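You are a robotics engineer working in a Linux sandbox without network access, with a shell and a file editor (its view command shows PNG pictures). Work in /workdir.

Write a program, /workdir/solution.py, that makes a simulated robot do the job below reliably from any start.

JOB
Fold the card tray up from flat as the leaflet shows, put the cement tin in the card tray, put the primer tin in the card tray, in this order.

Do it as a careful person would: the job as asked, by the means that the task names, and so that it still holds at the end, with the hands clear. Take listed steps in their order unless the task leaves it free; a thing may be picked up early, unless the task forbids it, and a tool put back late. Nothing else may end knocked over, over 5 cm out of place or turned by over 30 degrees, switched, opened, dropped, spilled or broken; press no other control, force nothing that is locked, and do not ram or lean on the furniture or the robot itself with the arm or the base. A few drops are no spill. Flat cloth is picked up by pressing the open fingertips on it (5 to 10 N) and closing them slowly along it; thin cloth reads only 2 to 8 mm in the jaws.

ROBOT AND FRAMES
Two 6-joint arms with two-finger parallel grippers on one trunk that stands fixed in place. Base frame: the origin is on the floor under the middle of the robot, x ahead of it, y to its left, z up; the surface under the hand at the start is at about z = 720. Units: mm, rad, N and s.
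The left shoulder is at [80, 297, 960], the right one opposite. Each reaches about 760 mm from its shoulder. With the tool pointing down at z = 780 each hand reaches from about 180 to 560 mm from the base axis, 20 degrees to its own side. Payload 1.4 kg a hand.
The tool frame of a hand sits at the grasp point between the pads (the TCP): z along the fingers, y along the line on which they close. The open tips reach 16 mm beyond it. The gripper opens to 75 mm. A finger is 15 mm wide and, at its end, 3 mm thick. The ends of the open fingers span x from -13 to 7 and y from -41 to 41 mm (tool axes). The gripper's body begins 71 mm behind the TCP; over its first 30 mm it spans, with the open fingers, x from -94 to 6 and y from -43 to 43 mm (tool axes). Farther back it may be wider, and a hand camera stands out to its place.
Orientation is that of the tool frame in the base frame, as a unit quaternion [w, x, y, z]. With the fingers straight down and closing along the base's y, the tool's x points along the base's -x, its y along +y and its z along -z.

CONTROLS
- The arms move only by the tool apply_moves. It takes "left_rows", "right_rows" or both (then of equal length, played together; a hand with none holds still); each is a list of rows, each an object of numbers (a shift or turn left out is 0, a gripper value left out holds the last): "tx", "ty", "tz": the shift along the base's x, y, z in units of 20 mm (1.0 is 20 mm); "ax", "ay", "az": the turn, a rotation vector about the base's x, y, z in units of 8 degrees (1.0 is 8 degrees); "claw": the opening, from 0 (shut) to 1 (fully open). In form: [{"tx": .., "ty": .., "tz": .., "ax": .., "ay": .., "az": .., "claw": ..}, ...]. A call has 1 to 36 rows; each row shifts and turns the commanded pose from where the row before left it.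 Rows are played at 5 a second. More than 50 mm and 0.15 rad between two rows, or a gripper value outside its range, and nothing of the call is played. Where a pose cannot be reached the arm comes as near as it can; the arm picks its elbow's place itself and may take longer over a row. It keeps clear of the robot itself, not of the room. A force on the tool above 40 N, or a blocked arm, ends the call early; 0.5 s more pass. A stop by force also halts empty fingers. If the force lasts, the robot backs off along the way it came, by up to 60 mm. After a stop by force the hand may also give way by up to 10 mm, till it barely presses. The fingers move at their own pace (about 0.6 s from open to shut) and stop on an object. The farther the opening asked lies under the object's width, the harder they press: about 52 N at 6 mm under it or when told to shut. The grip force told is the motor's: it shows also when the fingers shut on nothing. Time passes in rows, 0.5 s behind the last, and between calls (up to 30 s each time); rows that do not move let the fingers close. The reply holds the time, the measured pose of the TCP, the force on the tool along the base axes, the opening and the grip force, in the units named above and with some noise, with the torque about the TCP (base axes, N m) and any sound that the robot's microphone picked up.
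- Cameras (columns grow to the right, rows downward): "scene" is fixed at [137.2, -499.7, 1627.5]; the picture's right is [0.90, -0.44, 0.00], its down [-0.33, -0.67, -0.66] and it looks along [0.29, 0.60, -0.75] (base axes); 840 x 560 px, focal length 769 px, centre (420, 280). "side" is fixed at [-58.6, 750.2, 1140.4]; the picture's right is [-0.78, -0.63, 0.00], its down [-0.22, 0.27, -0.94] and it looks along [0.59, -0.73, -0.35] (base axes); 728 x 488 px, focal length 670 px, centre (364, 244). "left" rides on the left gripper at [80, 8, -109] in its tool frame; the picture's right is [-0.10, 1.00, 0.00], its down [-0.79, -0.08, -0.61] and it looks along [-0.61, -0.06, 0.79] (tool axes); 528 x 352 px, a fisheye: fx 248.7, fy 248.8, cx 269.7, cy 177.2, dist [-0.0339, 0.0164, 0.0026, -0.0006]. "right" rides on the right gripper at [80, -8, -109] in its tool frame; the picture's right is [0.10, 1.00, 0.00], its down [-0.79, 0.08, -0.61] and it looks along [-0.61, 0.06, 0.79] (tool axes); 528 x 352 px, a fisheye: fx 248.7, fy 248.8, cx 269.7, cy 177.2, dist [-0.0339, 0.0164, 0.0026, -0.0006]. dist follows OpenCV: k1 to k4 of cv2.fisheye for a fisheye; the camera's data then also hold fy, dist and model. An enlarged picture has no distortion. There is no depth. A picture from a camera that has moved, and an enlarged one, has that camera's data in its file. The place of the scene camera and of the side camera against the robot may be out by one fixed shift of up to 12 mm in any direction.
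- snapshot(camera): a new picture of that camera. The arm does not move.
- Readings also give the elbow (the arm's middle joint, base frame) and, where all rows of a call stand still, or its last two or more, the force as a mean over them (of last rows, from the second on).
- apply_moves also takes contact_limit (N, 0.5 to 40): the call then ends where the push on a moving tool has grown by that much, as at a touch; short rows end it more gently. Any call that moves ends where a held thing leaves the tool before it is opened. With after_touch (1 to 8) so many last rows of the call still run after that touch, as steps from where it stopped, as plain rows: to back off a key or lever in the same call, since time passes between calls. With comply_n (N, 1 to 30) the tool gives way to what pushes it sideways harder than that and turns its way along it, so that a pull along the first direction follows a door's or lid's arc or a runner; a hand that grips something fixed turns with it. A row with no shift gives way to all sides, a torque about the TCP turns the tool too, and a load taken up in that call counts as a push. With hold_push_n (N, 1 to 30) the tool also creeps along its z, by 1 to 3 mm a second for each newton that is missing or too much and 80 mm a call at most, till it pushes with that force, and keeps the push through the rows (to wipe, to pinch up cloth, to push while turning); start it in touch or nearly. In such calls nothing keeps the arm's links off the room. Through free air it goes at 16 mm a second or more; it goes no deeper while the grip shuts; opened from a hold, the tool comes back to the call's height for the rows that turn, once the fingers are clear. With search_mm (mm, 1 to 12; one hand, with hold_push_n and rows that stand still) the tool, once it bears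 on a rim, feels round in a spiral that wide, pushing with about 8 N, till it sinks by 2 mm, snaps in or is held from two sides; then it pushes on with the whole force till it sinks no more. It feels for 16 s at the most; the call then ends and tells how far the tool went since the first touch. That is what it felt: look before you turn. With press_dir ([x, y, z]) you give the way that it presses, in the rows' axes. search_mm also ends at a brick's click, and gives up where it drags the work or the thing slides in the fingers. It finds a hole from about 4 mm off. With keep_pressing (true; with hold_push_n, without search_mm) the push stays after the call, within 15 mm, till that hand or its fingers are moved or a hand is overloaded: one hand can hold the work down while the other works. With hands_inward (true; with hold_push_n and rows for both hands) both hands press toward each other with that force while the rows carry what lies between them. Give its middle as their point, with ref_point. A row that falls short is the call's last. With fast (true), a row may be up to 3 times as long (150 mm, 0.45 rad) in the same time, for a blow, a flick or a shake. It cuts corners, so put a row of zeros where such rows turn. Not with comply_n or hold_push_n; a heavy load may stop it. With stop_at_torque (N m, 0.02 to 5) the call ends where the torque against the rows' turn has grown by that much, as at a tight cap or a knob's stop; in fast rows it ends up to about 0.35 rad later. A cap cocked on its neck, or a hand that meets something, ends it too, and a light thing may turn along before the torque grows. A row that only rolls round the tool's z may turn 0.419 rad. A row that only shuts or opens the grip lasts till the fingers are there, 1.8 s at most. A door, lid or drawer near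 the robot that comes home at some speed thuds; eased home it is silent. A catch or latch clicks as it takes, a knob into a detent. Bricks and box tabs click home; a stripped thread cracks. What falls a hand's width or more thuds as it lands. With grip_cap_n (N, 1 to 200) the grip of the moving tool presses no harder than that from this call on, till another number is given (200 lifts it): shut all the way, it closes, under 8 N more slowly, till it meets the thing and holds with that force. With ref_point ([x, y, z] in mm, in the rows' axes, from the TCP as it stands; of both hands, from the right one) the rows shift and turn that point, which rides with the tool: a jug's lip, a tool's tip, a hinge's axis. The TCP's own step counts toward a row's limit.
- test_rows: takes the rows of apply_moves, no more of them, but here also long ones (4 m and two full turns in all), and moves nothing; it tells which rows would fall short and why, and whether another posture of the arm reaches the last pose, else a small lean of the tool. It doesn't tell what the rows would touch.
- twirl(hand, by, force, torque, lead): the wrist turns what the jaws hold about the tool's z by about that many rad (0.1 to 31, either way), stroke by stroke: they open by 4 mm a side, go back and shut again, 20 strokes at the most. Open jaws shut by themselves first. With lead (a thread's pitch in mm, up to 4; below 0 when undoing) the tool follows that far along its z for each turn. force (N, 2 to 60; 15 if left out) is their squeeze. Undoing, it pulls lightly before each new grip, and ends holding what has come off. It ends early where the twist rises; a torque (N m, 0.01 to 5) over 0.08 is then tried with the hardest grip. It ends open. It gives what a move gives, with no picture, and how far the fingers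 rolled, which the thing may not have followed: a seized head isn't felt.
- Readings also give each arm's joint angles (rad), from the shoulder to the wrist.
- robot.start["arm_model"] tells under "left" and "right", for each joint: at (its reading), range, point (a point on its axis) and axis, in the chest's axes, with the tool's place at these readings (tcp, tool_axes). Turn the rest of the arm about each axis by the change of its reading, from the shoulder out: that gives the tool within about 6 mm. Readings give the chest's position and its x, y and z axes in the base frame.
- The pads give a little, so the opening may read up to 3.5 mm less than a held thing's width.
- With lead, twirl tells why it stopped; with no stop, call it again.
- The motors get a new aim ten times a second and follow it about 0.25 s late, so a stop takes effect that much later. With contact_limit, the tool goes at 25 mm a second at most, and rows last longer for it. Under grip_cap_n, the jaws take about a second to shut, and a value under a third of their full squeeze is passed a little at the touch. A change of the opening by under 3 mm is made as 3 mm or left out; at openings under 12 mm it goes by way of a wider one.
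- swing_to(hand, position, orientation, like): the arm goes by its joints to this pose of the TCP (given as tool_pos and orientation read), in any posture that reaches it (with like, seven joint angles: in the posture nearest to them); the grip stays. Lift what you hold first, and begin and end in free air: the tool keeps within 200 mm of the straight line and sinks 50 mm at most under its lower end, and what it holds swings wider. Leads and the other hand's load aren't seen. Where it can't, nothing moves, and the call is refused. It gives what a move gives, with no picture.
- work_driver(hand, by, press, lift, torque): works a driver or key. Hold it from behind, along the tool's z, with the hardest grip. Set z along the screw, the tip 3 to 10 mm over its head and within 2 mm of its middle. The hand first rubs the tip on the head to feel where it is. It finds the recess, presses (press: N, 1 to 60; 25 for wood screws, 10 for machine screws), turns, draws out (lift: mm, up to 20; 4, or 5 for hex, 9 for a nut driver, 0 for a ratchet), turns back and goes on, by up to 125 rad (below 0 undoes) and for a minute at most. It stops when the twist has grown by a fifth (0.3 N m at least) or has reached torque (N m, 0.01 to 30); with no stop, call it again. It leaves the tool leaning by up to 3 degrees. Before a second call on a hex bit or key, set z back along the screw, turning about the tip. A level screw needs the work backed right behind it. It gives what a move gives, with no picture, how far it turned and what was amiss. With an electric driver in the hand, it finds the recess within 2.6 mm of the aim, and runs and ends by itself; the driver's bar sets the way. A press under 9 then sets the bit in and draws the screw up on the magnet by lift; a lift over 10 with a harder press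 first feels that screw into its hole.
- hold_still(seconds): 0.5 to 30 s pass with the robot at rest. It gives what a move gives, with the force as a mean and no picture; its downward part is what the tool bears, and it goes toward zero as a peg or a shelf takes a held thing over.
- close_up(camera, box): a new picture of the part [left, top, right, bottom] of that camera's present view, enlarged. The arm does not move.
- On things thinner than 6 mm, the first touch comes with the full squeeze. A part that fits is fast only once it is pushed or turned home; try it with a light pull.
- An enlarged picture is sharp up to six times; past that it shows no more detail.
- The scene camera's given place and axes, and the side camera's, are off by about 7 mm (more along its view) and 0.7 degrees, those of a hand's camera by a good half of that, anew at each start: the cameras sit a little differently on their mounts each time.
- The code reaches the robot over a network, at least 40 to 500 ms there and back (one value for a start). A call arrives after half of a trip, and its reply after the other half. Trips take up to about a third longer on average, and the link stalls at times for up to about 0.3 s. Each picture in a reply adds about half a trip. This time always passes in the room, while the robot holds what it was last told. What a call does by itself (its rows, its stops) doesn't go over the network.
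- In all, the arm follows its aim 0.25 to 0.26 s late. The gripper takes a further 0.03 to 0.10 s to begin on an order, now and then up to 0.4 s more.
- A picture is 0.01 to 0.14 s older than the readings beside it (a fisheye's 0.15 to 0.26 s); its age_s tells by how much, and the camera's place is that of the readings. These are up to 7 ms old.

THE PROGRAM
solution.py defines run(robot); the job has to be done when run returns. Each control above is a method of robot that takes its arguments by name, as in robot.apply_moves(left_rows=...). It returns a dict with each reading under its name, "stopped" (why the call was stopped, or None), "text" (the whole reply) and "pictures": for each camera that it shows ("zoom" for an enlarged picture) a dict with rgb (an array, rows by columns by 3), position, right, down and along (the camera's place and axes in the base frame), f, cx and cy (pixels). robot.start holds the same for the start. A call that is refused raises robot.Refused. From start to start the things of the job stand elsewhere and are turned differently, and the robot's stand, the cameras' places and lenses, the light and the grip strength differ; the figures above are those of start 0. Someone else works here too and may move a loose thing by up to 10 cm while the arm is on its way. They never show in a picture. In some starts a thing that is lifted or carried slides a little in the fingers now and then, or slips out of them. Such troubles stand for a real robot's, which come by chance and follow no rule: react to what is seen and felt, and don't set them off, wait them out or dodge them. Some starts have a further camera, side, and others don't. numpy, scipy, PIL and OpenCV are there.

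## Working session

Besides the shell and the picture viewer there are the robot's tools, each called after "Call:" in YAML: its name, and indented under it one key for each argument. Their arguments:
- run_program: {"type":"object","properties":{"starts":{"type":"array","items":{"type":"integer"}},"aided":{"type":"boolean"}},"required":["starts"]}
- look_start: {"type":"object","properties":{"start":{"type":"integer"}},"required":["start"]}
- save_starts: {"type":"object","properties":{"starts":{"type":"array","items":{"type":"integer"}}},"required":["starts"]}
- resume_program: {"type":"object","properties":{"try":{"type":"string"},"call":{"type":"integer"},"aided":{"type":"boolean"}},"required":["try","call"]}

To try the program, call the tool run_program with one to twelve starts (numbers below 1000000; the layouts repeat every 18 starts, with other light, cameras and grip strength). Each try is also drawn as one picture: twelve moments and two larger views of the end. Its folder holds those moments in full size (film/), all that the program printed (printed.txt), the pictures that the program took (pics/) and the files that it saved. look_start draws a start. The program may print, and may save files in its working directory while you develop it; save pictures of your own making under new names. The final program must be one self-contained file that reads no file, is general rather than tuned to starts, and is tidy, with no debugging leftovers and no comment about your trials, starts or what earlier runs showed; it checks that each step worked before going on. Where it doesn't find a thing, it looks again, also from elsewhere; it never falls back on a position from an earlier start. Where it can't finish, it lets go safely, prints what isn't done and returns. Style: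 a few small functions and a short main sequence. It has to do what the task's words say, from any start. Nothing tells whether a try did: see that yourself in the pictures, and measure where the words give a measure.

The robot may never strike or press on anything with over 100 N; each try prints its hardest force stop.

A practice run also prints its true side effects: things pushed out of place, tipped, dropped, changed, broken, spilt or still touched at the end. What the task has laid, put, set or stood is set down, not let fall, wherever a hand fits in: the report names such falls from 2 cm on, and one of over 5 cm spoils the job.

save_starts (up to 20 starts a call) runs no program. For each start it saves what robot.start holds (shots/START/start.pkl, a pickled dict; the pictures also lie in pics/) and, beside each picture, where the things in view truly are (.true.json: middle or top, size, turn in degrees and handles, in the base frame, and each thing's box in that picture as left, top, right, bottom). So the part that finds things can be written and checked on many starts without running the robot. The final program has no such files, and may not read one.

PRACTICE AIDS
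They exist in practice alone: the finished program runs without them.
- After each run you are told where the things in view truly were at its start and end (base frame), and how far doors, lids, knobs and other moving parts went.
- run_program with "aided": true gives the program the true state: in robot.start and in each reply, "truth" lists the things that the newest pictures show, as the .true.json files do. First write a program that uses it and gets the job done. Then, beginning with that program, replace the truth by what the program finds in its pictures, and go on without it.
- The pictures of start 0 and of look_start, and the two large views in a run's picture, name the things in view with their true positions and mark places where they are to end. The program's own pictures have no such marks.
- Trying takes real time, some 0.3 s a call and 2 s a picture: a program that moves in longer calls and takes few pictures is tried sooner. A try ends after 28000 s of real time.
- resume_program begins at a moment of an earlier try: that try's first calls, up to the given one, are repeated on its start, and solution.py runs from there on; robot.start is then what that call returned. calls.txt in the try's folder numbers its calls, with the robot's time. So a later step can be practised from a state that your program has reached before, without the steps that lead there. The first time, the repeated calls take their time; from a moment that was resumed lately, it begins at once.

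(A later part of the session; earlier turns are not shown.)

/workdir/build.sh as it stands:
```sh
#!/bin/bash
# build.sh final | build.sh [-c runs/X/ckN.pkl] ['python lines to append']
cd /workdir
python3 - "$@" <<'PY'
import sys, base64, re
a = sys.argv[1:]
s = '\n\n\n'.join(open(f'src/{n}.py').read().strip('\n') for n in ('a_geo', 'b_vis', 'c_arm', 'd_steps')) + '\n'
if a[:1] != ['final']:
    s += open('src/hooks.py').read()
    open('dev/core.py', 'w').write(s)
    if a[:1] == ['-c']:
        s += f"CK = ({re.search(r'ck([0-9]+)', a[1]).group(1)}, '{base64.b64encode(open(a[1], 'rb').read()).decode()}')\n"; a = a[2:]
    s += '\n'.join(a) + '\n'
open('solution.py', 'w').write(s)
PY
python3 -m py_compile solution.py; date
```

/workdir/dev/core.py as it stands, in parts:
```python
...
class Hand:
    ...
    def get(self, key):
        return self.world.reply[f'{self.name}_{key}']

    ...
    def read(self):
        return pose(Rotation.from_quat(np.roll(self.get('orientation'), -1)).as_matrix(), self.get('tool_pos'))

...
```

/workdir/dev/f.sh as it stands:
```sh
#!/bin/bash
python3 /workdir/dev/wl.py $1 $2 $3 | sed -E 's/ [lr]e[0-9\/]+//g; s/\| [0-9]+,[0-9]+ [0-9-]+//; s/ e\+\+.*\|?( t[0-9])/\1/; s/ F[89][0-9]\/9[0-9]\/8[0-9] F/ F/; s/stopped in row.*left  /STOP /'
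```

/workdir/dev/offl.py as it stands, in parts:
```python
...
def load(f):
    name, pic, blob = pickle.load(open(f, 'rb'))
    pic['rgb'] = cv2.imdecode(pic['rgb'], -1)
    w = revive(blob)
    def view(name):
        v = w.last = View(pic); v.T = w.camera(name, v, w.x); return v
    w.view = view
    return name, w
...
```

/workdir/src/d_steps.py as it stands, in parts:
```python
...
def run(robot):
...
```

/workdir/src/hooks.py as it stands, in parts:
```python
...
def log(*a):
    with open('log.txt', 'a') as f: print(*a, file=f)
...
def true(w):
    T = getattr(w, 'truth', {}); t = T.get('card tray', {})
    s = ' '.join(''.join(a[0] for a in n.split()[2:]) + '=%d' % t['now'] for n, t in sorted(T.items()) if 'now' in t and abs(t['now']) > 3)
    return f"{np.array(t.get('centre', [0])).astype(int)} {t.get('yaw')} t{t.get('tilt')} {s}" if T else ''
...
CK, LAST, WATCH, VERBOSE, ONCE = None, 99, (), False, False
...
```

```bash
cd /workdir && dev/f.sh 057_start2 122 305 | cut -c1-120
```

```text
122 LOOK l 0.93 0.5 [400.7 257. 101.2] w+=66 w-=74 t0 w74/65
DONE fold_ears True call 122 256s [391 254 721] 101.0 t0 bw=65 fw=74 lbe=79 lfe=81 rbe=80 rfe=81
===== close_first_end
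123 l 71,82,80 F1,0,0 o40.0g0  t0 w74/65
125 LOOK l 0.97 0.2 [401.1 257.1 101.3] w+=67 w-=74 t0 w74/65
126 l 70,64,29 F-2,0,1 o40.0g0  t0 w74/65
128 l 69,60,21 F-1,0,1 o40.0g0  t0 w74/65
130 l 69,59,19 F-1,0,1 o40.0g0  t0 w74/65
132 l 68,57,20 F0,0,1 o2.1g56  t0 w74/66
134 l 70,54,21 F-1,0,1 o2.1g56  t1 w74/78
136 l 70,55,20 F-3,0,8 o2.1g56  t0 w74/89
138 r -107,-8,113 F-2,-2,0 o45.1g0  t0 w74/89
140 LOOK r 0.99 0.3 [405.7 270.1 109. ] w+=88 w-=74 t0 w74/89
141 r -105,-10,66 F0,0,1 o45.1g0  t0 w74/89
143 LOOK r 0.99 0.2 [405.9 269.9 109. ] w+=88 w-=74 t0 w74/89
144 r -103,-11,32 F0,0,0 o45.1g0  t0 w74/89
146 LOOK r 0.98 0.2 [405.5 269.4 108.9] w+=88 w-=74 t0 w74/89
147 r -103,-10,16 F1,0,1 o45.1g0  t0 w74/89
149 r -104,-10,11 F-3,-5,1 o45.1g0  t0 w74/89
151 r -107,-8,6 F2,3,4 o45.1g0  t0 w74/89
153 r -105,-8,5 F-2,-2,4 o2.1g56  t0 w74/89
155 l 67,52,19 F0,0,-1 o19.1g0  t0 w74/89
157 l 103,51,93 F0,-1,-2 o36.1g0  t0 w74/89
159 l 237,7,61 F-3,-5,1 o0.0g42  t0 w74/89
161 r -105,-9,6 F-2,-3,5 o2.1g56  t10 w74/89 F9/0/0
163 l 222,7,13 F-1,-3,1 o0.0g43  t10 w74/89 F9/0/0
165 l 182,10,8 F1,2,-1 o0.0g42  t10 w74/89 F9/0/0
167 l 182,9,11 F1,2,-1 o0.0g42  t10 w74/89 F9/0/0
169 l 180,7,23 F2,2,-2 o0.0g43  t10 w74/89 F9/0/0 F3/0/0
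171 r -102,-8,6 F0,-2,4 o2.1g56  t3 w74/89 F16/8/7
173 r -101,-9,5 F-2,-1,7 o2.1g56  t0 w74/89 F22/8/7
175 l 172,7,40 F0,2,-2 o9.9g0  t0 w74/89 F31/10/9
177 l 155,10,56 F1,3,-1 o24.8g0  t0 w74/89 F57/6/5
179 l 132,11,63 F0,2,-1 o37.7g0  t0 w74/89 F79/6/5
181 l 104,9,58 F-1,4,0 o37.7g0  t0 w74/89 F90/26/11
183 l 92,9,50 F-1,3,3 o37.7g0  t0 w74/89 F90/59/13
185 l 195,6,111 F4,4,-2 o37.7g0  t0 w74/89 F48/28/0
187 r -102,-10,6 F-4,-5,3 o2.1g56  t0 w75/90 F47/28/0
189 l 129,-3,117 F4,1,0 o74.8g0  t0 w75/90 F47/28/0
191 LOOK l 0.91 0.7 [409.4 268.7 110.7] w+=90 w-=74 t0 w75/90 F47/28/0
192 l 52,-78,84 F-2,0,0 o39.8g0  t0 w75/90 F47/28/0
194 LOOK l 0.90 0.2 [409.4 268.7 110.7] w+=90 w-=74 t0 w75/90 F47/28/0
195 l 52,-65,34 F0,0,2 o39.8g0  t0 w75/90 F47/28/0
197 l 51,-62,23 F-1,1,0 o39.8g0  t0 w75/90 F47/28/0
199 l 51,-53,14 F-3,-2,0 o39.8g0  t0 w75/90 F47/28/0
201 l 50,-54,14 F-2,0,0 o2.3g56  t0 w75/90 F47/28/0
203 r -102,-7,6 F1,1,4 o2.3g24  t0 w74/90 F47/28/0
205 l 51,-56,13 F-2,0,4 o2.1g56  t0 w74/89 F47/28/0
207 l 54,-43,15 F4,2,9 o2.5g56  t1 w92/89 F46/28/0
209 r -101,-6,6 F-1,-1,4 o2.3g56  t1 w92/89 F46/28/0
211 l 52,-51,15 F-4,-1,-1 o2.3g56  t1 w92/88 F46/28/0
213 l 52,-50,15 F0,0,0 o19.3g0  t0 w92/88 F46/28/0
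215 l 52,-47,83 F0,0,-1 o36.3g0  t0 w92/88 F46/28/0
217 l 129,-1,109 F1,1,0 o75.0g0  t0 w92/88 F46/28/0
219 LOOK l 0.93 0.7 [408.8 270.8 110.4] w+=89 w-=92 t0 w92/88 F46/28/0
220 r -99,-6,5 F1,1,8 o2.3g57  t0 w92/88 F46/28/0
222 l 188,13,109 F-1,-1,0 o25.1g0  t0 w92/88 F46/28/0
224 LOOK l 0.93 0.2 [408.1 270.7 110.2] w+=89 w-=92 t0 w92/88 F46/28/0
225 l 184,13,61 F-2,-4,2 o25.1g0  t0 w92/88 F46/28/0
227 l 188,9,62 F0,0,0 o25.1g0  t0 w92/88 F46/28/0
229 l 154,11,59 F0,1,-1 o25.1g0  t0 w92/88 F50/28/0
231 l 133,11,60 F1,2,0 o38.2g0  t0 w92/88 F68/29/0
233 l 107,12,53 F1,1,0 o38.2g0  t0 w92/88 F88/34/0
235 l 100,11,44 F0,2,3 o31.3g1  t0 w92/88 F90/63/7
237 l 100,11,41 F0,3,7 o27.4g1  t0 w92/88 F90/71/29
239 l 89,9,32 F0,2,4 o40.5g1  t0 w92/88 F89/71/38
241 l 90,8,19 F0,2,3 o36.6g1  t0 w91/88 F90/71/64
243 l 101,9,10 F-1,0,2 o31.5g0  t0 w91/88 F89/72/86
245 l 100,9,9 F0,-1,1 o24.6g0  t0 w91/88 F89/72/90
247 l 97,10,9 F-1,0,1 o24.6g0  t0 w91/88 F89/72/87
249 l 102,9,9 F2,0,0 o12.0g1  t0 w91/88 F89/68/107
251 l 103,11,0 F1,-1,4 o11.5g0  t0 w91/88 F89/68/108
253 l 104,11,0 F0,0,5 o8.5g34  t0 w91/88 F90/69/110
255 l 105,11,0 F0,0,5 o16.6g0  t0 w91/88 F89/68/109
257 l 100,11,14 F0,-1,-1 o16.8g1  t0 w91/88 F89/63/104
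259 l 100,10,14 F0,0,3 o16.8g1  t0 w91/88 F89/63/104
261 l 103,11,13 F-2,0,1 o9.0g15  t0 w91/88 F90/67/112
263 l 104,11,0 F1,-1,5 o9.0g15  t0 w91/88 F90/67/112
265 l 104,11,0 F1,0,5 o8.5g39  t0 w91/88 F90/67/112
267 l 105,11,0 F1,-1,2 o16.6g0  t0 w91/88 F89/66/109
269 l 100,10,15 F2,0,-2 o16.8g1  t0 w91/88 F89/61/105
271 l 100,9,14 F-1,-1,2 o16.8g1  t0 w91/88 F89/61/105
273 l 103,10,13 F-1,0,2 o9.9g2  t0 w91/88 F90/66/112
275 l 104,11,0 F-1,-2,5 o9.7g0  t0 w91/88 F90/66/113
277 l 104,10,0 F0,0,5 o8.7g30  t0 w91/88 F90/66/113
279 l 106,11,0 F0,-1,4 o16.8g0  t0 w91/88 F90/65/111
281 l 100,11,15 F0,0,-2 o16.8g1  t0 w91/88 F89/61/106
283 l 100,10,13 F3,1,2 o16.8g1  t0 w91/88 F89/61/106
285 l 102,10,13 F0,0,2 o9.2g8  t0 w91/88 F90/66/113
287 l 104,10,10 F0,-1,10 o9.2g9  t0 w91/88 F90/66/113
289 l 104,10,10 F1,-1,10 o8.5g35  t0 w91/88 F90/66/113
291 l 104,11,0 F0,-1,6 o17.7g0  t0 w91/88 F89/64/109
293 l 100,10,15 F1,0,-2 o17.2g2  t0 w91/88 F88/60/106
295 l 98,10,15 F0,-1,0 o26.2g0  t0 w91/88 F87/58/98
297 l 100,13,86 F-1,0,-2 o36.1g0  t0 w91/88 F51/40/67
   stand clear <run_path>.Trouble: the tab did not click
299 l 99,15,84 F2,0,0 o51.3g0  t0 w91/88 F51/40/67
301 l 99,14,167 F-2,-1,-2 o51.3g0  t0 w91/88 F51/40/67
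303 l 213,6,217 F2,1,0 o51.3g0  t0 w91/88 F51/40/67
305 r -105,-13,7 F-2,-4,1 o36.3g0  t0 w75/65 F51/40/67
```

```bash
cd /workdir && python3 - <<'E'
import json,glob
for s in range(18):
    f=sorted(glob.glob(f'shots/{s}/pics/*scene.true.json'))[0]
    T={}
    for g in glob.glob(f'shots/{s}/pics/*.true.json'):
        d=json.load(open(g)); d=d if isinstance(d,list) else d.get('things',d)
        for t in d: T[t['name']]=t
    c=T['card tray']; st=T.get('low wooden stool',{}); sh=T.get('blue t-shirt',{})
    print(s,[round(a) for a in c['centre'][:2]],(c['yaw']+180)%180,'shirt',sh.get('centre'),'stool',st.get('centre'),st.get('size'))
E
```

```text
0 [538, 239] 82.0 shirt [564.0, -406.0, 765.0] stool None None
1 [427, 320] 79.0 shirt [513.0, -406.0, 765.0] stool None None
2 [470, 183] 90.0 shirt [513.0, -506.0, 765.0] stool None None
3 [515, 175] 84.0 shirt [563.0, -506.0, 765.0] stool None None
4 [406, 227] 106.0 shirt [464.0, -506.0, 765.0] stool None None
5 [393, 189] 75.0 shirt [463.0, -406.0, 765.0] stool None None
6 [444, 86] 96.0 shirt [463.0, -556.0, 765.0] stool None None
7 [465, 178] 103.0 shirt [513.0, -506.0, 765.0] stool None None
8 [448, 215] 112.0 shirt [513.0, -456.0, 765.0] stool None None
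9 [387, 292] 64.0 shirt [464.0, -406.0, 765.0] stool None None
10 [383, 128] 75.0 shirt [463.0, -506.0, 765.0] stool None None
11 [466, 311] 81.0 shirt [514.0, -356.0, 765.0] stool None None
12 [483, 283] 98.0 shirt [513.0, -356.0, 765.0] stool None None
13 [442, 273] 85.0 shirt [463.0, -406.0, 765.0] stool None None
14 [377, 121] 70.0 shirt [463.0, -456.0, 765.0] stool None None
15 [382, 384] 106.0 shirt [463.0, -356.0, 765.0] stool None None
16 [488, 136] 115.0 shirt None stool None None
17 [421, 262] 89.0 shirt [463.0, -406.0, 765.0] stool None None
```

```bash
cd /workdir && for s in 0 1 4 5; do echo "--- $s"; python3 - $s <<'E'
import sys,re,subprocess
s=sys.argv[1]
L=subprocess.run(['dev/f.sh',f'057_start{s}','0','999'],capture_output=True,text=True).stdout.split('\n')
for i,l in enumerate(L):
    if re.match(r'\d+ r .*g2[0-9] ',l):
        for k in (0,2,3,4,5): print(L[i+k][:90])
        print(L[i+8][:90])
E
done; grep -c "heard: click" runs/057_start[0145]/log.txt
```

```text
--- 0
214 r -102,-6,6 F-1,-2,2 o2.3g27  t0 w75/89 F47/27/0
218 l 53,-41,18 F2,2,12 o2.9g52  t3 w89/89 F45/27/0
220 r -101,-5,8 F0,1,3 o2.2g52  t2 w89/89 F45/27/0
222 l 49,-45,16 F-3,-1,-1 o2.2g52  t0 w89/89 F45/27/0
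224 l 46,-45,15 F0,1,0 o19.1g0  t0 w89/89 F45/27/0
230 LOOK l 0.92 0.7 [425.5 268.7 110.2] w+=88 w-=90 t0 w89/89 F45/27/0
--- 1
214 r -104,-7,8 F1,2,3 o2.2g28  t0 w74/89 F48/29/0
218 l 54,-46,21 F5,4,15 o5.3g53  t2 w85/67 F47/29/0
220 r -103,-6,8 F0,-1,3 o2.2g53  t2 w85/67 F47/29/0
222 l 52,-46,21 F-2,2,4 o2.2g53  t2 w85/67 F47/29/0
224 l 51,-45,21 F-1,2,1 o19.2g0  t2 w85/66 F47/29/0
230 LOOK l 0.95 0.7 [405.7 264.3 112.7] w+=64 w-=89 t2 w85/66 F47/29/0
242 r -106,-3,9 F-1,-1,2 o2.2g28  t2 w85/66 F47/29/0
246 l 69,47,21 F-5,-2,12 o2.9g53  t3 w85/89 F45/29/0
248 r -107,-4,9 F0,0,1 o2.2g53  t3 w85/89 F45/29/0
250 l 66,50,19 F1,0,-3 o2.1g53  t1 w84/88 F45/29/0
252 l 67,50,18 F-1,-1,1 o19.0g0  t1 w84/88 F45/29/0
258 LOOK l 0.92 0.7 [406.8 264. 110.9] w+=90 w-=87 t1 w84/88 F45/29/0
--- 4
323 r -100,-5,7 F1,1,3 o2.4g26  t0 w75/88 F47/28/0
327 l 53,-45,20 F4,2,12 o4.2g58  t0 w90/89 F46/28/0
329 r -100,-4,6 F1,0,2 o2.2g58  t0 w91/89 F46/28/0
331 l 51,-48,19 F-3,0,1 o2.2g58  t0 w90/89 F46/28/0
333 l 51,-49,18 F0,0,2 o19.2g0  t0 w90/88 F46/28/0
339 LOOK l 0.93 0.6 [405.5 272. 108.6] w+=90 w-=92 t0 w90/88 F46/28/0
--- 5
203 r -102,-10,7 F-1,-2,3 o2.4g26  t0 w74/89 F47/28/0
207 l 53,-49,19 F4,2,12 o7.6g50  t1 w82/89 F47/28/0
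209 r -101,-9,7 F0,1,3 o2.2g50  t1 w82/89 F47/28/0
211 l 52,-48,20 F1,3,3 o3.5g50  t1 w82/89 F47/28/0
213 l 52,-47,19 F0,0,-1 o19.4g0  t1 w82/89 F47/28/0
219 LOOK l 0.94 0.7 [404.8 271.3 112.6] w+=89 w-=84 t1 w82/89 F47/28/0
231 r -103,-7,7 F-2,-1,4 o2.4g26  t1 w82/89 F47/28/0
235 l 52,-47,18 F5,3,12 o4.3g50  t2 w88/89 F46/28/0
237 r -102,-7,8 F-1,-2,3 o2.4g50  t2 w89/89 F46/28/0
239 l 50,-49,18 F-2,1,0 o2.2g50  t1 w89/89 F46/28/0
241 l 49,-50,18 F0,0,1 o19.2g0  t1 w89/89 F46/28/0
247 LOOK l 0.94 0.7 [402.1 271.9 112.6] w+=89 w-=90 t1 w89/89 F46/28/0
runs/057_start0/log.txt:2
runs/057_start1/log.txt:2
runs/057_start4/log.txt:1
runs/057_start5/log.txt:2
```

```bash
cd /workdir && dev/f.sh 057_start4 345 460 | cut -c1-120
```

```text
345 l 185,11,62 F0,-1,1 o25.4g0  t0 w90/88 F46/28/0
347 l 188,9,62 F-1,-2,0 o25.4g0  t0 w90/88 F46/28/0
349 l 154,11,58 F0,0,1 o25.3g0  t0 w90/88 F50/28/0
351 l 134,11,57 F1,1,-1 o38.2g0  t0 w90/88 F68/29/0
353 l 108,11,54 F-1,2,0 o38.2g0  t0 w90/88 F87/33/0
355 l 99,11,45 F0,2,3 o31.4g0  t0 w90/88 F90/64/7
357 l 96,11,34 F2,2,2 o27.5g2  t0 w90/88 F90/99/10
359 l 91,10,32 F1,1,1 o39.7g0  t0 w90/88 F90/98/9
361 l 90,9,22 F0,-1,3 o39.7g0  t0 w90/88 F90/99/25
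363 l 99,9,15 F0,-1,2 o30.7g1  t0 w90/88 F90/99/52
365 l 98,8,12 F-1,-1,3 o25.0g1  t0 w90/88 F90/99/56
367 l 96,8,12 F0,0,3 o25.0g1  t0 w90/88 F90/99/56
369 l 101,8,13 F-1,1,4 o11.8g10  t0 w90/88 F89/69/104
371 l 103,12,1 F-1,0,0 o11.5g0 STOP t1 w90/88 F89/78/100
373 l 105,12,1 F0,0,-1 o9.1g12  t0 w90/88 F89/80/100
375 l 104,12,1 F-1,0,0 o17.1g0  t0 w90/88 F89/80/98
377 l 103,10,15 F0,0,-1 o17.1g0  t0 w90/88 F89/80/98
379 l 102,7,12 F0,1,0 o17.1g0  t0 w90/88 F89/80/98
381 l 104,8,11 F0,1,1 o10.4g2  t0 w90/88 F89/80/98
383 l 106,10,0 F0,-1,4 o10.2g1  t0 w90/88 F89/82/97
385 l 106,10,0 F1,-1,5 o8.8g26  t0 w90/88 F90/83/97
387 l 108,10,0 F-1,0,5 o16.8g0  t0 w90/88 F89/83/96
389 l 104,10,16 F0,0,0 o16.8g0  t0 w90/88 F89/83/96
391 l 104,8,13 F0,0,1 o16.8g0  t0 w90/88 F89/83/96
393 l 104,8,13 F0,1,3 o9.9g2  t0 w90/88 F90/83/96
395 l 107,9,0 F0,0,5 o9.8g1  t0 w90/88 F89/85/94
397 l 106,9,0 F2,0,5 o8.8g31  t0 w90/88 F90/85/95
399 l 108,9,0 F0,-1,5 o16.6g0  t0 w90/88 F89/85/94
401 l 104,9,16 F1,0,0 o16.8g0  t0 w90/88 F89/85/94
403 l 104,8,12 F0,0,1 o16.8g0  t0 w90/88 F89/85/94
405 l 104,8,12 F-1,0,1 o9.3g10  t0 w90/88 F90/85/95
407 l 106,8,12 F0,0,12 o9.3g10  t0 w90/88 F90/85/95
409 l 106,8,12 F1,0,11 o8.8g36  t0 w90/88 F90/85/95
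411 l 107,11,0 F1,0,5 o16.6g0  t0 w90/88 F89/85/94
413 l 104,7,16 F0,0,0 o16.8g0  t0 w90/88 F89/85/94
415 l 104,6,17 F0,1,0 o26.9g0  t0 w90/88 F89/85/94
417 l 104,8,88 F0,0,-1 o35.8g0  t0 w90/88 F89/85/94
   stand clear <run_path>.Trouble: the tab did not click
419 l 105,7,88 F1,0,0 o50.9g0  t0 w90/88 F89/85/94
421 l 105,5,165 F0,0,0 o50.9g0  t0 w90/88 F89/85/94
423 l 211,8,218 F-2,-1,-2 o50.9g0  t0 w90/88 F89/85/94
425 r -98,-7,8 F0,-1,0 o36.2g0  t0 w90/88 F89/85/94
427 r -99,8,155 F0,0,-1 o36.2g0  t0 w90/88 F89/85/94
429 r -375,206,216 F4,3,2 o36.2g0  t0 w90/88 F89/85/94
431 l 39,107,181 F1,1,0 o74.9g0  t0 w90/88 F89/85/94
436 LOOK l 0.97 0.3 [411.1 265.5 108.3] w+=67 w-=82 t0 w90/88 F89/85/94
437 l -127,-3,102 F6,-2,1 o74.9g0  t0 w90/88 F89/85/94
439 LOOK l 0.93 1.0 [407.9 270.2 107.5] w+=90 w-=91 t0 w90/88 F89/85/94
DONE close_first_end True call 439 608s [398 279 721] 108.0 t0 bw=88 fw=90 lbe=80 lfe=81 rfe=89 riw=94 row=89 
===== turn_round
440 l 1,52,82 F2,0,-1 o39.8g0
441 LOOK l 0.86 0.2 [410.6 271.4 107. ] w+=89 w-=92 t0 w90/88 F89/85/94
442 l 0,50,30 F0,0,2 o39.8g0
443 l 2,51,19 F1,0,-1 o39.8g0
444 l 0,51,19 F0,0,1 o39.8g0
445 l 0,52,18 F0,0,0 o1.9g58
446 l 7,-37,16 F2,0,1 o1.9g58
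447 l -1,50,13 F-1,-1,0 o19.0g0
448 l -2,49,85 F1,0,-1 o36.0g0
449 l -129,-1,98 F2,0,0 o75.0g0
450 LOOK l 0.92 0.3 [397.9 268.2 -68.7] w+=90 w-=92 t0 w90/90 F89/85/93
DONE turn_round True call 450 636s [395 264 721] -68.0 t0 bw=90 fw=90 lbe=80 lfe=81 rbe=89 rfe=89 riw=93 row=8
===== close_second_end
451 r -106,-5,107 F-2,-2,0 o45.1g0  t0 w90/90 F89/85/0
453 LOOK r 0.97 0.3 [396.1 267.7 111.2] w+=91 w-=88 t0 w90/90 F89/85/93
454 r -104,-7,59 F2,3,0 o45.1g0  t0 w90/90 F89/85/93
456 LOOK r 0.94 0.2 [396.3 267.7 111.2] w+=91 w-=88 t0 w90/90 F89/85/93
457 r -105,-7,25 F0,-2,2 o45.1g0  t0 w90/90 F89/85/93
459 LOOK r 0.86 0.2 [396.6 267.9 111.3] w+=91 w-=88 t0 w90/90 F89/85/93
460 r -105,-6,17 F-1,0,1 o45.1g0  t0 w90/90 F89/85/0
```

```bash
cd /workdir && for s in 0 1 2 4 5; do echo "--- $s"; python3 - $s <<'E'
import sys,re
s=sys.argv[1]
L=open(f'runs/057_start{s}/log.txt').read().split('\n')
for i,l in enumerate(L):
    if re.match(r'\d+ \d+s r .*g2[0-9] ',l):
        for k in (-2,4,8):
            t=L[i+k+1]; m=re.search(r'-> (\[.*?\]) (\[.*?\]) F (\[.*?\]) o (\S+)',L[i+k])
            print(L[i+k].split()[0], m.group(1), m.group(2), m.group(4), re.search(r' t\d',t).group(0), re.findall(r'[fb]w=\d+',t))
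E
done
```

```text
--- 0
212 [ 48. -54.  16.] [ -0.  15. -55.] 2.2g52  t0 ['bw=89', 'fw=75']
218 [ 53. -41.  18.] [  0.  -5. -57.] 2.9g52  t3 ['bw=89', 'fw=89']
222 [ 49. -45.  16.] [ -0.   1. -57.] 2.2g52  t0 ['bw=89', 'fw=89']
--- 1
212 [ 50. -55.  18.] [  0.  17. -55.] 2.2g54  t0 ['bw=89', 'fw=74']
218 [ 54. -46.  21.] [ -0.  -6. -57.] 5.3g53  t2 ['bw=67', 'fw=85']
222 [ 52. -46.  21.] [  0.   1. -57.] 2.2g53  t2 ['bw=67', 'fw=85']
240 [67. 59. 16.] [  0. -24. -52.] 2.1g53  t2 ['bw=66', 'fw=85']
246 [69. 47. 21.] [  1.   7. -57.] 2.9g53  t3 ['bw=89', 'fw=85']
250 [66. 50. 19.] [ -0.   0. -57.] 2.1g53  t1 ['bw=88', 'fw=84']
--- 2
201 [ 50. -54.  14.] [  0.  16. -55.] 2.3g56  t0 ['bw=90', 'fw=75']
207 [ 54. -43.  15.] [  0.  -6. -57.] 2.5g56  t1 ['bw=89', 'fw=92']
211 [ 52. -51.  15.] [  1.  -1. -57.] 2.3g56  t1 ['bw=88', 'fw=92']
--- 4
321 [ 49. -56.  19.] [  0.  14. -55.] 2.1g58  t0 ['bw=88', 'fw=75']
327 [ 53. -45.  20.] [  0.  -6. -57.] 4.2g58  t0 ['bw=89', 'fw=90']
331 [ 51. -48.  19.] [ -0.  -0. -57.] 2.2g58  t0 ['bw=89', 'fw=90']
--- 5
201 [ 49. -56.  18.] [ -0.  16. -55.] 2.2g50  t0 ['bw=89', 'fw=74']
207 [ 53. -49.  19.] [  0.  -7. -57.] 7.6g50  t1 ['bw=89', 'fw=82']
211 [ 52. -48.  20.] [ -0.   1. -57.] 3.5g50  t1 ['bw=89', 'fw=82']
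229 [ 49. -52.  18.] [  0.   7. -57.] 2.2g50  t1 ['bw=89', 'fw=82']
235 [ 52. -47.  18.] [  0.  -6. -57.] 4.3g50  t2 ['bw=89', 'fw=88']
239 [ 50. -49.  18.] [  0.   0. -57.] 2.2g50  t1 ['bw=89', 'fw=89']
```

```bash
cd /workdir && dev/f.sh 057_start2 305 386 | cut -c1-120; grep -n "FLAP\|LOOK" runs/057_start2/log.txt | sed -n '38,52p' | cut -c1-220
```

```text
305 r -105,-13,7 F-2,-4,1 o36.3g0  t0 w75/65 F51/40/67
307 r -106,1,152 F0,0,0 o36.3g0  t0 w75/65 F51/40/67
309 r -369,218,214 F2,0,1 o36.3g0  t0 w75/65 F51/40/67
311 l 41,113,179 F1,0,0 o75.0g0  t0 w75/65 F51/40/67
316 LOOK l 0.98 0.2 [409.2 271.3 110.7] w+=66 w-=73 t0 w75/65 F51/40/67
317 l -130,2,101 F-2,0,1 o75.0g0  t0 w75/65
319 LOOK l 0.95 0.9 [409.2 271.8 110.7] w+=67 w-=74 t0 w75/65
320 l 131,2,98 F1,0,-1 o75.0g0  t0 w75/65 F51/40/67
322 LOOK l 0.95 0.9 [408.4 272.2 110.7] w+=66 w-=74 t0 w75/65 F51/40/67
323 l 0,87,74 F1,-1,-1 o40.0g0  t0 w75/65 F51/40/67
325 LOOK l 0.97 0.2 [408.1 272.1 110.7] w+=66 w-=74 t0 w75/65 F51/40/67
326 l 3,65,26 F0,0,1 o40.0g0  t0 w75/65 F51/40/67
328 l 2,61,17 F-1,1,1 o40.0g0  t0 w75/65 F51/40/67
330 l 0,58,17 F0,0,1 o40.0g0  t0 w75/65 F51/40/67
332 l -1,58,17 F0,1,1 o2.1g56  t0 w74/65 F51/40/67
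334 l 8,67,17 F0,-1,0 o2.1g56  t0 w74/67 F51/40/66
336 l -1,57,16 F0,0,1 o19.1g0  t0 w74/65 F51/40/66
338 l 0,75,85 F3,0,-1 o36.1g0  t0 w74/65 F51/40/66
340 l 129,0,100 F-2,-1,0 o75.0g0  t0 w74/65 F51/40/66
342 LOOK l 0.96 0.2 [402. 268.1 100.2] w+=65 w-=74 t0 w74/65 F51/40/66
343 l 67,86,77 F2,0,1 o40.0g0  t0 w74/65 F51/40/66
345 LOOK l 0.88 0.2 [402. 268.1 100.1] w+=66 w-=74 t0 w74/65 F51/40/66
346 l 68,66,27 F-1,-1,3 o40.0g0  t0 w74/65 F51/40/66
348 l 67,61,17 F-1,0,1 o40.0g0  t0 w74/65 F51/40/66
350 l 68,60,18 F0,0,-1 o40.0g0  t0 w74/65 F51/40/66
352 l 68,59,19 F0,1,0 o2.1g56  t0 w74/65 F51/40/66
354 l 60,58,23 F2,1,-1 o2.1g56  t2 w74/76 F51/40/66
356 l 69,39,24 F-6,-1,11 o2.3g56  t3 w74/81 F51/40/66
358 r -108,-9,104 F1,2,0 o45.3g0  t3 w74/81 F51/40/66
360 LOOK r 0.99 0.3 [427.2 279.7 108.7] w+=86 w-=74 t3 w74/81 F51/40/66
361 r -106,-8,57 F-1,-2,0 o45.3g0  t3 w74/81 F51/40/66
363 LOOK r 0.97 0.2 [429.1 280.8 108.8] w+=85 w-=73 t3 w74/81 F51/40/66
364 r -106,-9,24 F-1,-1,0 o45.3g0  t3 w74/81 F51/40/66
366 LOOK r 0.95 0.2 [429.5 280.7 108.9] w+=85 w-=73 t3 w74/81 F51/40/66
367 r -104,-7,8 F-5,-8,2 o45.3g0  t3 w74/81 F51/40/66
369 r -108,-11,9 F2,4,-1 o45.3g0  t3 w74/81 F51/40/66
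371 r -107,-10,7 F1,3,4 o45.3g0  t3 w74/81 F51/40/67
373 r -103,-10,7 F0,2,4 o2.1g55  t3 w75/81 F51/40/67
375 l 66,61,22 F0,0,-1 o19.1g0  t0 w72/65 F50/40/67
377 l 105,62,99 F0,-1,-2 o36.1g0  t0 w72/65 F51/40/66
379 l 129,-2,115 F-2,-2,0 o75.0g0  t0 w72/65 F51/40/66
381 LOOK l 0.94 0.6 [432.9 281.7 105.6] w+=64 w-=72 t0 w72/65 F51/40/66
   stand clear <run_path>.Trouble: the left hand cannot reach [494. 351. 800.]
382 l 126,10,115 F0,1,0 o75.0g0  t0 w72/65 F51/40/66
384 l 125,8,168 F0,0,-1 o75.0g0  t0 w72/65 F51/40/66
386 l 208,45,222 F2,1,1 o75.0g0  t0 w72/65 F51/40/66
385:381 LOOK l  agree 0.94 cpu 0.6 [432.9 281.7 105.6] w+=64 w-=72 e++=89 e+-=87 o+=51 t+=57 i+=10 e-+=80 e--=82 | true [427 282 721] 106.0 t0 bw=65 fw=72 lbe=82 lfe=85 rbe=80 rfe=81 riw=66 row=51 rwt=40
401:399 LOOK l  agree 0.96 cpu 0.3 [430.9 278.1 105.5] w+=66 w-=71 e++=89 e+-=87 o+=49 t+=54 i+=10 e-+=80 e--=79 | true [428 280 721] 106.0 t0 bw=65 fw=72 lbe=79 lfe=81 rbe=80 rfe=81 riw=66 row=51 rwt=40
404:402 LOOK l  agree 0.95 cpu 1.0 [431.5 277.3 105.6] w+=67 w-=71 e++=89 e+-=87 o+=49 t+=54 i+=10 e-+=80 e--=82 | true [428 280 721] 106.0 t0 bw=65 fw=72 lbe=79 lfe=81 rbe=80 rfe=81 riw=66 row=51
407:405 LOOK l  agree 0.95 cpu 1.0 [431.9 277.2 105.6] w+=66 w-=72 e++=88 e+-=100 o+=54 t+=47 i+=57 e-+=80 e--=82 | true [428 280 721] 106.0 t0 bw=65 fw=72 lbe=79 lfe=81 rbe=80 rfe=81 riw=66 row=51 rwt=40
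410:408 LOOK l  agree 0.96 cpu 0.2 [432.5 277.4 105.6] w+=67 w-=72 e++=86 e+-=100 o+=53 t+=48 i+=57 e-+=80 e--=81 | true [428 280 721] 106.0 t0 bw=65 fw=72 lbe=79 lfe=81 rbe=80 rfe=81 riw=66 row=51 rwt=40
427:425 LOOK l  agree 0.95 cpu 0.3 [401.9 269.8 100.1] w+=66 w-=72 e++=85 e+-=101 o+=53 t+=47 i+=57 e-+=80 e--=81 | true [397 270 721] 100.0 t0 bw=65 fw=72 lbe=79 lfe=81 rbe=80 rfe=81 riw=66 row=51 rwt=40
430:428 LOOK l  agree 0.97 cpu 0.2 [403.4 270.2 100.1] w+=66 w-=72 e++=85 e+-=101 o+=52 t+=49 i+=57 e-+=80 e--=81 | true [397 270 721] 100.0 t0 bw=65 fw=72 lbe=79 lfe=81 rbe=80 rfe=81 riw=66 row=51 rwt=40
445:443 LOOK r  agree 0.99 cpu 0.3 [429.1 287.9 105.2] w+=85 w-=72 e++=85 e+-=101 o+=52 t+=48 i+=57 e-+=80 e--=81 | true [418 281 724] 109.0 t3 bw=81 fw=72 lbe=79 lfe=81 rbe=80 rfe=81 riw=66 row=50 rwt=40
448:446 LOOK r  agree 0.98 cpu 0.2 [429.9 287.5 105.1] w+=84 w-=72 e++=85 e+-=101 o+=53 t+=46 i+=58 e-+=80 e--=81 | true [419 281 724] 109.0 t3 bw=81 fw=72 lbe=79 lfe=81 rbe=80 rfe=81 riw=66 row=50 rwt=40
451:449 LOOK r  agree 0.94 cpu 0.2 [430.7 287.4 104.9] w+=84 w-=71 e++=85 e+-=101 o+=53 t+=46 i+=58 e-+=80 e--=81 | true [419 281 724] 109.0 t3 bw=81 fw=72 lbe=79 lfe=81 rbe=80 rfe=81 riw=66 row=50 rwt=40
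466:464 LOOK l  agree 0.92 cpu 0.6 [431.  287.7 105. ] w+=79 w-=70 e++=85 e+-=100 o+=54 t+=57 i+=10 e-+=80 e--=81 | true [425 284 724] 106.0 t2 bw=79 fw=71 lbe=87 lfe=88 rbe=80 rfe=81 riw=64 row=49 rwt=38
483:482 LOOK l  agree 0.96 cpu 0.3 [428.9 282.  105.3] w+=66 w-=69 e++=85 e+-=90 o+=51 t+=57 i+=10 e-+=80 e--=77 | true [425 283 722] 106.0 t0 bw=65 fw=69 lbe=79 lfe=81 rbe=80 rfe=81 riw=64 row=49 rwt=38
486:485 LOOK l  agree 0.95 cpu 1.0 [429.7 280.7 105.4] w+=67 w-=69 e++=85 e+-=90 o+=49 t+=57 i+=10 e-+=80 e--=83 | true [425 283 722] 106.0 t0 bw=65 fw=69 lbe=79 lfe=81 rbe=80 rfe=81 riw=64 row=49
489:488 LOOK l  agree 0.96 cpu 1.0 [428.3 281.1 105.4] w+=65 w-=68 e++=95 e+-=89 o+=54 t+=44 i+=55 e-+=80 e--=82 | true [425 283 722] 106.0 t0 bw=65 fw=69 lbe=79 lfe=81 rbe=80 rfe=81 riw=64 row=49 rwt=38
492:491 LOOK l  agree 0.96 cpu 0.2 [429.  281.2 105.5] w+=66 w-=69 e++=94 e+-=84 o+=53 t+=45 i+=56 e-+=80 e--=82 | true [425 283 722] 106.0 t0 bw=65 fw=69 lbe=79 lfe=81 rbe=80 rfe=81 riw=64 row=49 rwt=38
```

```bash
cd /workdir && for r in 053_start9 057_start5 057_start1 053_start6 057_start0; do echo "-- $r"; awk '/===== fold_first_wall/,/===== fold_second_wall/' runs/$r/log.txt | grep "LOOK\|stand clear" | sed -E 's/agree //; s/cpu [0-9.]+ //' | cut -c1-130 | head -14; done; awk '/===== fold_second_wall/,/===== fold_ear/' runs/053_start6/log.txt | grep "LOOK\|stand clear" | sed -E 's/agree //; s/cpu [0-9.]+ //' | cut -c1-130
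```

```text
-- 053_start9
6 LOOK l  0.99 [390.  289.9  64.5]  | true [387 292 721] 64.0 t0 
14 LOOK l  0.99 [290.4 494.9  80.5]  | true [287 487 721] 81.0 t0 
16 LOOK l  0.99 [290.8 492.2  80.6]  | true [287 487 721] 81.0 t0 
24 LOOK l  0.99 [291.3 479.2  82.3]  | true [288 478 721] 82.0 t0 
27 LOOK l  0.96 [290.  479.3  82.2]  | true [288 478 721] 82.0 t0 
33 LOOK l  0.92 [307.2 470.8  81.4] w+=36 | true [307 473 724] 81.0 t2 bw=32
43 LOOK l  0.91 [295.8 480.4  89.4] w-=73 | true [296 479 722] -90.0 t0 bw=74
-- 057_start5
6 LOOK l  0.99 [392.6 179.9  74.4]  | true [393 189 721] -105.0 t0 
15 LOOK l  0.99 [303.9 445.4  85.4]  | true [310 449 721] -94.0 t0 
17 LOOK l  0.99 [307.4 442.5  85.6]  | true [310 449 721] -94.0 t0 
25 LOOK l  0.99 [291.  477.7  86.9]  | true [293 483 721] -93.0 t0 
28 LOOK l  0.99 [291.4 479.5  86.9]  | true [293 483 721] -93.0 t0 
34 LOOK l  0.79 [307.7 474.4  85.5] w+=36 | true [311 480 724] -94.0 t2 fw=32
44 LOOK l  0.97 [291.  482.1  89.6] w-=74 | true [293 485 721] 90.0 t0 fw=74
-- 057_start1
6 LOOK l  0.99 [431.6 329.3  78.7]  | true [427 320 721] -101.0 t0 
14 LOOK l  0.99 [335.8 499.3  85. ]  | true [330 488 721] -95.0 t0 
17 LOOK l  0.98 [336.1 499.9  85. ]  | true [330 488 721] -95.0 t0 
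23 LOOK l  0.75 [353.  494.4  84.2] w+=36 | true [348 485 724] -96.0 t2 fw=33
33 LOOK l  0.98 [345.6 479.8  89.5] w-=77 | true [341 469 722] 90.0 t0 fw=75
-- 053_start6
6 LOOK l  0.99 [441.5  91.1  95.9]  | true [444  86 721] -84.0 t0 
15 LOOK l  0.99 [295.5 458.8 101.8]  | true [309 448 722] -78.0 t0 
   stand clear <run_path>.Trouble: the left hand fell short
28 LOOK l  0.99 [302.2 455.1 102. ]  | true [309 448 722] -78.0 t0 
30 LOOK l  0.99 [302.7 455.1 102. ]  | true [309 448 722] -78.0 t0 
38 LOOK l  0.99 [285.2 479.8 100. ]  | true [293 472 721] -80.0 t0 
40 LOOK l  0.99 [285.2 479.6 100. ]  | true [293 472 721] -80.0 t0 
48 LOOK l  0.99 [284.1 481.4  99.9]  | true [292 473 721] -80.0 t0 
50 LOOK l  0.99 [284.2 481.4 100. ]  | true [292 473 721] -80.0 t0 
58 LOOK l  0.99 [286.7 478.5  99.6]  | true [293 471 721] -80.0 t0 
61 LOOK l  0.97 [286.  477.6  99.9]  | true [293 471 721] -80.0 t0 
67 LOOK l  0.72 [303.4 477.2  99.1] w+=36 | true [313 474 725] -81.0 t3 fw=31
77 LOOK l  0.98 [286.8 477.5  90. ] w-=76 | true [293 470 722] 90.0 t0 fw=74
-- 057_start0
6 LOOK l  0.99 [535.  236.5  81.8]  | true [538 239 721] -98.0 t0 
15 LOOK l  0.99 [401.2 445.6  90.2]  | true [410 440 722] -90.0 t0 
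17 LOOK l  0.99 [401.  443.9  90.3]  | true [410 440 722] -90.0 t0 
25 LOOK l  0.99 [387.5 474.4  91.1]  | true [397 469 721] -89.0 t0 
28 LOOK l  0.96 [387.9 474.7  91.1]  | true [397 469 721] -89.0 t0 
34 LOOK l  0.91 [403.  472.2  89.9] w+=36 | true [414 468 724] -90.0 t3 fw=32
44 LOOK l  0.92 [387.8 480.2  89.6] w-=75 | true [397 475 722] 89.0 t0 fw=75
80 LOOK l  0.98 [287.1 477.   89.9] w-=77 | true [293 470 722] 90.0 t0 fw=74
86 LOOK l FAILED 0.55 [300.1 477.   89.9] w+=36 w-=77 | true [312 468 727] 89.0 t4 bw=30 fw=74
   stand clear <run_path>.Trouble: the card is not where it was
97 LOOK l  0.97 [306.4 475.2  87.9] w+=18 w-=73 | true [313 469 721] 88.0 t0 bw=11 fw=74
99 LOOK l  0.95 [306.1 475.1  87.9] w+=49 w-=73 e-+=19 | true [313 469 721] 88.0 t0 bw=11 fw=74
101 LOOK l  0.99 [306.3 474.9  87.9] w+=8 w-=75 e++=3 e-+=19 | true [313 469 721] 88.0 t0 bw=11 fw=74
103 LOOK l  0.98 [305.8 475.2  87.9] w+=13 w-=75 e-+=18 | true [313 469 721] 88.0 t0 bw=11 fw=74
111 LOOK l  0.99 [283.1 481.1  90. ] w+=14 w-=75 e-+=17 | true [292 475 721] 90.0 t0 bw=11 fw=74
114 LOOK l  0.97 [283.  481.4  90. ] w+=14 w-=75 e-+=17 | true [292 475 721] 90.0 t0 bw=11 fw=74
120 LOOK l  0.63 [298.  478.   89.5] w+=36 w-=75 e-+=17 | true [304 474 728] 88.0 t5 bw=30 fw=74
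130 LOOK l  0.94 [398.7 383.2  79.6] w+=65 w-=75 e-+=4 | true [402 377 721] 80.0 t0 bw=63 fw=74
```

```bash
cd /workdir && sed -n '14,26p' runs/053_start6/log.txt | cut -c1-330; cat dev/t_reach.py | head -50; cat dev/offl.py
```

```text
15 LOOK l  agree 0.99 cpu 0.3 [295.5 458.8 101.8]  | true [309 448 722] -78.0 t0 
16 35s l 17 [75] -> [71. 53. 95.] [-10.  -0. -56.] F [1. 2. 0.] o 74.9 
17 38s l 11  -> [ 73. 103.  50.] [-10. -38. -42.] F [ 1. -2.  2.] o 74.9 
   NOTE left hand out of reach, approached as far as the arm can: row 8 (row 8: the arm would meet the robot's body; short by 8.0 mm and 0.07 rad)
   stand clear <run_path>.Trouble: the left hand fell short
18 39s l 3 [75] -> [ 73. 103.  50.] [-10. -38. -42.] F [ 1. -1.  1.] o 74.9 
19 41s l 7 [75] -> [ 82. 134. 111.] [-10. -39. -41.] F [ 0. -0. -2.] o 74.9 
20 42s l 2  -> [ 84. 134. 148.] [-10. -39. -41.] F [ 1. -1. -2.] o 74.9 
21 45s l 14  -> [  7. -34. 219.] [ -1.  -0. -57.] F [-3. -1. -1.] o 74.9 
22 46s r 1  -> [-917.  249.  235.] [ -1.   0. -57.] F [-0.  1. -0.] o 74.9 
23 49s r 12  -> [-603.   93.  221.] [  0.  -0. -57.] F [-3. -3. -1.] o 74.9 
24 51s l 6 [75] -> [  2.   5. 180.] [ -1.   0. -57.] F [1. 1. 1.] o 74.9 
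28 LOOK l  agree 0.99 cpu 0.2 [302.2 455.1 102. ]  | true [309 448 722] -78.0 t0 
import sys; sys.path.insert(0,'dev')
from offl import *
w = revive(open('runs/053_start9/ck7.pkl','rb').read())
print(w.x[ERROR['left']], w.x[ERROR['right']])
w.x[ERROR['left']]=0; w.x[ERROR['right']]=0
def marg(h, tips):
    q=np.array(h.follow(tips))
    if len(q)<len(tips): return f' -{len(q)}- '
    m=np.degrees(np.minimum(q-h.chain.limits[:,0], h.chain.limits[:,1]-q).min(0))
    return f'J{m.argmin()+1}/{m.min():02.0f}'
sets = dict(
 flap=lambda: marg(w.left,[at_flap(w,*a) for a in ((250,70),(222,12),(183,10),(122,76),(185,130),(90,72))]),
 flap2=lambda: marg(w.left,[at_flap(w,*a) for a in ((222,50),(222,12),(183,10),(122,76),(175,110),(90,72))]),
 roll=lambda: marg(w.left,[at_flap(w,*a) for a in ((89,56,40,31),(72,22,6,40),(100,7,0,10))]),
 clamp=lambda: marg(w.right,[w.frame() @ pose(rot(X, -42) @ axes(-Z, Y), (-105.5, -10, h)) for h in (110,60,7)]),
 A=lambda: marg(w.left,[back(w.poses(changed={BACK:a})[BACK]@on_wall(50,18,0,-1),d) for a,d in ((74,65),(74,0),(98,0),(90,60))]),
 B=lambda: marg(w.left,[back(w.poses(changed={FRONT:a})[FRONT]@on_wall(68,18,0,1),d) for a,d in ((64,65),(64,0),(98,0),(90,60))]))
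turns=range(95,126,5)
for n,f in sets.items():
    print(n, list(turns))
    for x,y in ((380,270),(405,240),(405,270),(430,240),(430,270)):
        s=[]
        for t in turns: w.x[:3]=x,y,t; s.append(f())
        print(' ',x,y,*s)
import sys, glob, pickle
sys.path.insert(0, '/workdir/dev')
from core import *
import core
def load(f):
    name, pic, blob = pickle.load(open(f, 'rb'))
    pic['rgb'] = cv2.imdecode(pic['rgb'], -1)
    w = revive(blob)
    def view(name):
        v = w.last = View(pic); v.T = w.camera(name, v, w.x); return v
    w.view = view
    return name, w
def true_angles(w):
    T = getattr(w, 'truth', {}); out = {}
    if 'card tray' not in T: return out
    c = np.array(T['card tray']['centre']); R = w.frame()[:3, :3]
    for n, t in T.items():
        if 'now' not in t: continue
        sg = 1 if np.cos(np.radians(T['card tray']['yaw'] - w.x[2])) < 0 else -1
        sg *= SIGN.get(w.layout, 1) if hasattr(w, 'layout') else 1
        e = sg * (1 if 'left' in n else -1); s = sg * (1 if 'front' in n else -1)
        k = ('ear', e, s) if 'ear' in n else ('outer', e) if 'outer' in n else ('top', e) if 'top' in n else ('inner', e) if 'inner' in n else ('wall', s)
        out[k] = t['now']
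    return out
SIGN = {}
def look0(w, *a, **k): return core._look(w, *a, **k)
```

```bash
cd /workdir
./build.sh 'def run(robot):
    w = World(robot); hand = w.left
    hand.travel(pose(DOWN, (280, 520, 850)), 75)
    w.x[ERROR["left"]] = 0
    def ok(tips):
        keep = hand.command
        try: rows = hand.rows(hand.solve(tips), 60, 20)
        except Trouble: return "X"
        hand.command = keep
        t = robot.test_rows(left_rows=rows)["text"]
        return "." if "every row is in reach" in t else "#"
    for edge in (230, 250, 295):
        for turn in (74, 90, 104, 118):
            s = ""
            for y in range(470, 660, 20):
                F = on_table(edge - 9.5, y, turn) @ pose(p=(-70, -51.5, 0))
                R = (wall_at(F, 38) @ on_wall(70, 0, 10))[:3, :3]
                J = lambda below, behind: pose(R, apply(F, (70, 50.5, 10.5))) @ pose(p=(0, below, -behind))
                s += ok([wall_at(F, 90) @ on_wall(70, 100, 10), wall_at(F, 60) @ on_wall(70, 90, 10), J(12, 60), J(12, 5), J(0, 0)])
            print(edge, turn, s)
'
```

```text
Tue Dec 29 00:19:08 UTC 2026
```

Call:
run_program:
  starts: [4]
  aided: true

```text
start 4: the program ran to its end; ended at 22 s after 119 calls; force stops 0; side effects: none; picture: runs/058_start4/film.png
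truly, at the start (base frame, mm): card tray middle [406.0, 227.0, 721.0], turned -74.0 degrees; cement tin middle [454.0, -227.0, 764.0], turned -49.0 degrees; card tray inside top [410.0, 228.0, 723.0], turned -74.0 degrees; primer tin middle [530.0, -161.0, 764.0], turned -49.0 degrees; blue t-shirt middle [464.0, -506.0, 765.0], its own corners (two of the hem, then the upper outer ends) [[563.0, -550.0, 722.0], [530.0, -531.0, 721.0], [560.0, -466.0, 750.0], [561.0, -481.0, 724.0]], the middle of its top edge [405.0, -484.0, 798.0], 12% lying open; card tray front wall middle [334.0, 206.0, 721.0], turned to -0.0 degrees (shut 90.0, open 0.0); card tray right front ear middle [371.0, 84.0, 721.0], turned to 0.0 degrees (shut 90.0, open 0.0); card tray right outer wall middle [444.0, 100.0, 721.0], turned to 0.0 degrees (shut 90.0, open 0.0); card tray right wall top middle [451.0, 74.0, 721.0], turned to -0.0 degrees (shut 90.0, open 0.0); card tray back wall middle [479.0, 248.0, 721.0], turned to -0.0 degrees (shut 90.0, open 0.0); card tray left front ear middle [299.0, 328.0, 721.0], turned to 0.0 degrees (shut 90.0, open 0.0); card tray right inner wall middle [459.0, 48.0, 721.0], turned to -0.0 degrees (shut 90.0, open 0.0); card tray right back ear middle [513.0, 126.0, 721.0], turned to 0.0 degrees (shut 90.0, open 0.0); card tray left outer wall middle [369.0, 354.0, 721.0], turned to 0.0 degrees (shut 90.0, open 0.0); card tray left wall top middle [361.0, 380.0, 721.0], turned to -0.0 degrees (shut 90.0, open 0.0); card tray left back ear middle [441.0, 370.0, 721.0], turned to 0.0 degrees (shut 90.0, open 0.0)
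truly, at the end (base frame, mm): card tray middle [406.0, 227.0, 721.0], turned -74.0 degrees; cement tin middle [454.0, -227.0, 764.0], turned -49.0 degrees; card tray inside top [410.0, 228.0, 723.0], turned -74.0 degrees; primer tin middle [530.0, -161.0, 764.0], turned -49.0 degrees; blue t-shirt middle [464.0, -506.0, 765.0], its own corners (two of the hem, then the upper outer ends) [[563.0, -550.0, 722.0], [530.0, -531.0, 721.0], [560.0, -466.0, 750.0], [561.0, -481.0, 724.0]], the middle of its top edge [405.0, -484.0, 798.0], 12% lying open; card tray left inner wall middle [354.0, 406.0, 721.0], turned to -0.0 degrees (shut 90.0, open 0.0); card tray left wall top middle [361.0, 380.0, 721.0], turned to -0.0 degrees (shut 90.0, open 0.0); card tray left outer wall middle [369.0, 354.0, 721.0], turned to 0.0 degrees (shut 90.0, open 0.0); card tray left front ear middle [299.0, 328.0, 721.0], turned to 0.0 degrees (shut 90.0, open 0.0); card tray left back ear middle [441.0, 370.0, 721.0], turned to 0.0 degrees (shut 90.0, open 0.0); card tray front wall middle [334.0, 206.0, 721.0], turned to -0.0 degrees (shut 90.0, open 0.0); card tray back wall middle [479.0, 248.0, 721.0], turned to -0.0 degrees (shut 90.0, open 0.0); tin board middle [492.0, -194.0, 724.0], turned -49.0 degrees; low wooden stool middle [613.0, 750.0, 790.0], turned -93.0 degrees
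truly, parts that move: card tray front wall turns from 90 (shut) to 0 (open) degrees: -0 at the start, -0 to -0 on the way, -0 at the end; card tray right front ear turns from 90 (shut) to 0 (open) degrees: 0 at the start, 0 to 0 on the way, 0 at the end; card tray right outer wall turns from 90 (shut) to 0 (open) degrees: 0 at the start, 0 to 0 on the way, 0 at the end; card tray right wall top turns from 90 (shut) to 0 (open) degrees: -0 at the start, -0 to -0 on the way, -0 at the end; card tray back wall turns from 90 (shut) to 0 (open) degrees: -0 at the start, -0 to -0 on the way, -0 at the end; card tray left front ear turns from 90 (shut) to 0 (open) degrees: 0 at the start, 0 to 0 on the way, 0 at the end; card tray right inner wall turns from 90 (shut) to 0 (open) degrees: -0 at the start, -0 to -0 on the way, -0 at the end; card tray right back ear turns from 90 (shut) to 0 (open) degrees: 0 at the start, 0 to 0 on the way, 0 at the end
230 74 #........X
230 90 ##........
230 104 ####......
230 118 ######....
250 74 #........X
250 90 ##........
250 104 ####......
250 118 ######....
295 74 #.........
295 90 ##........
295 104 ####......
295 118 ######....
```

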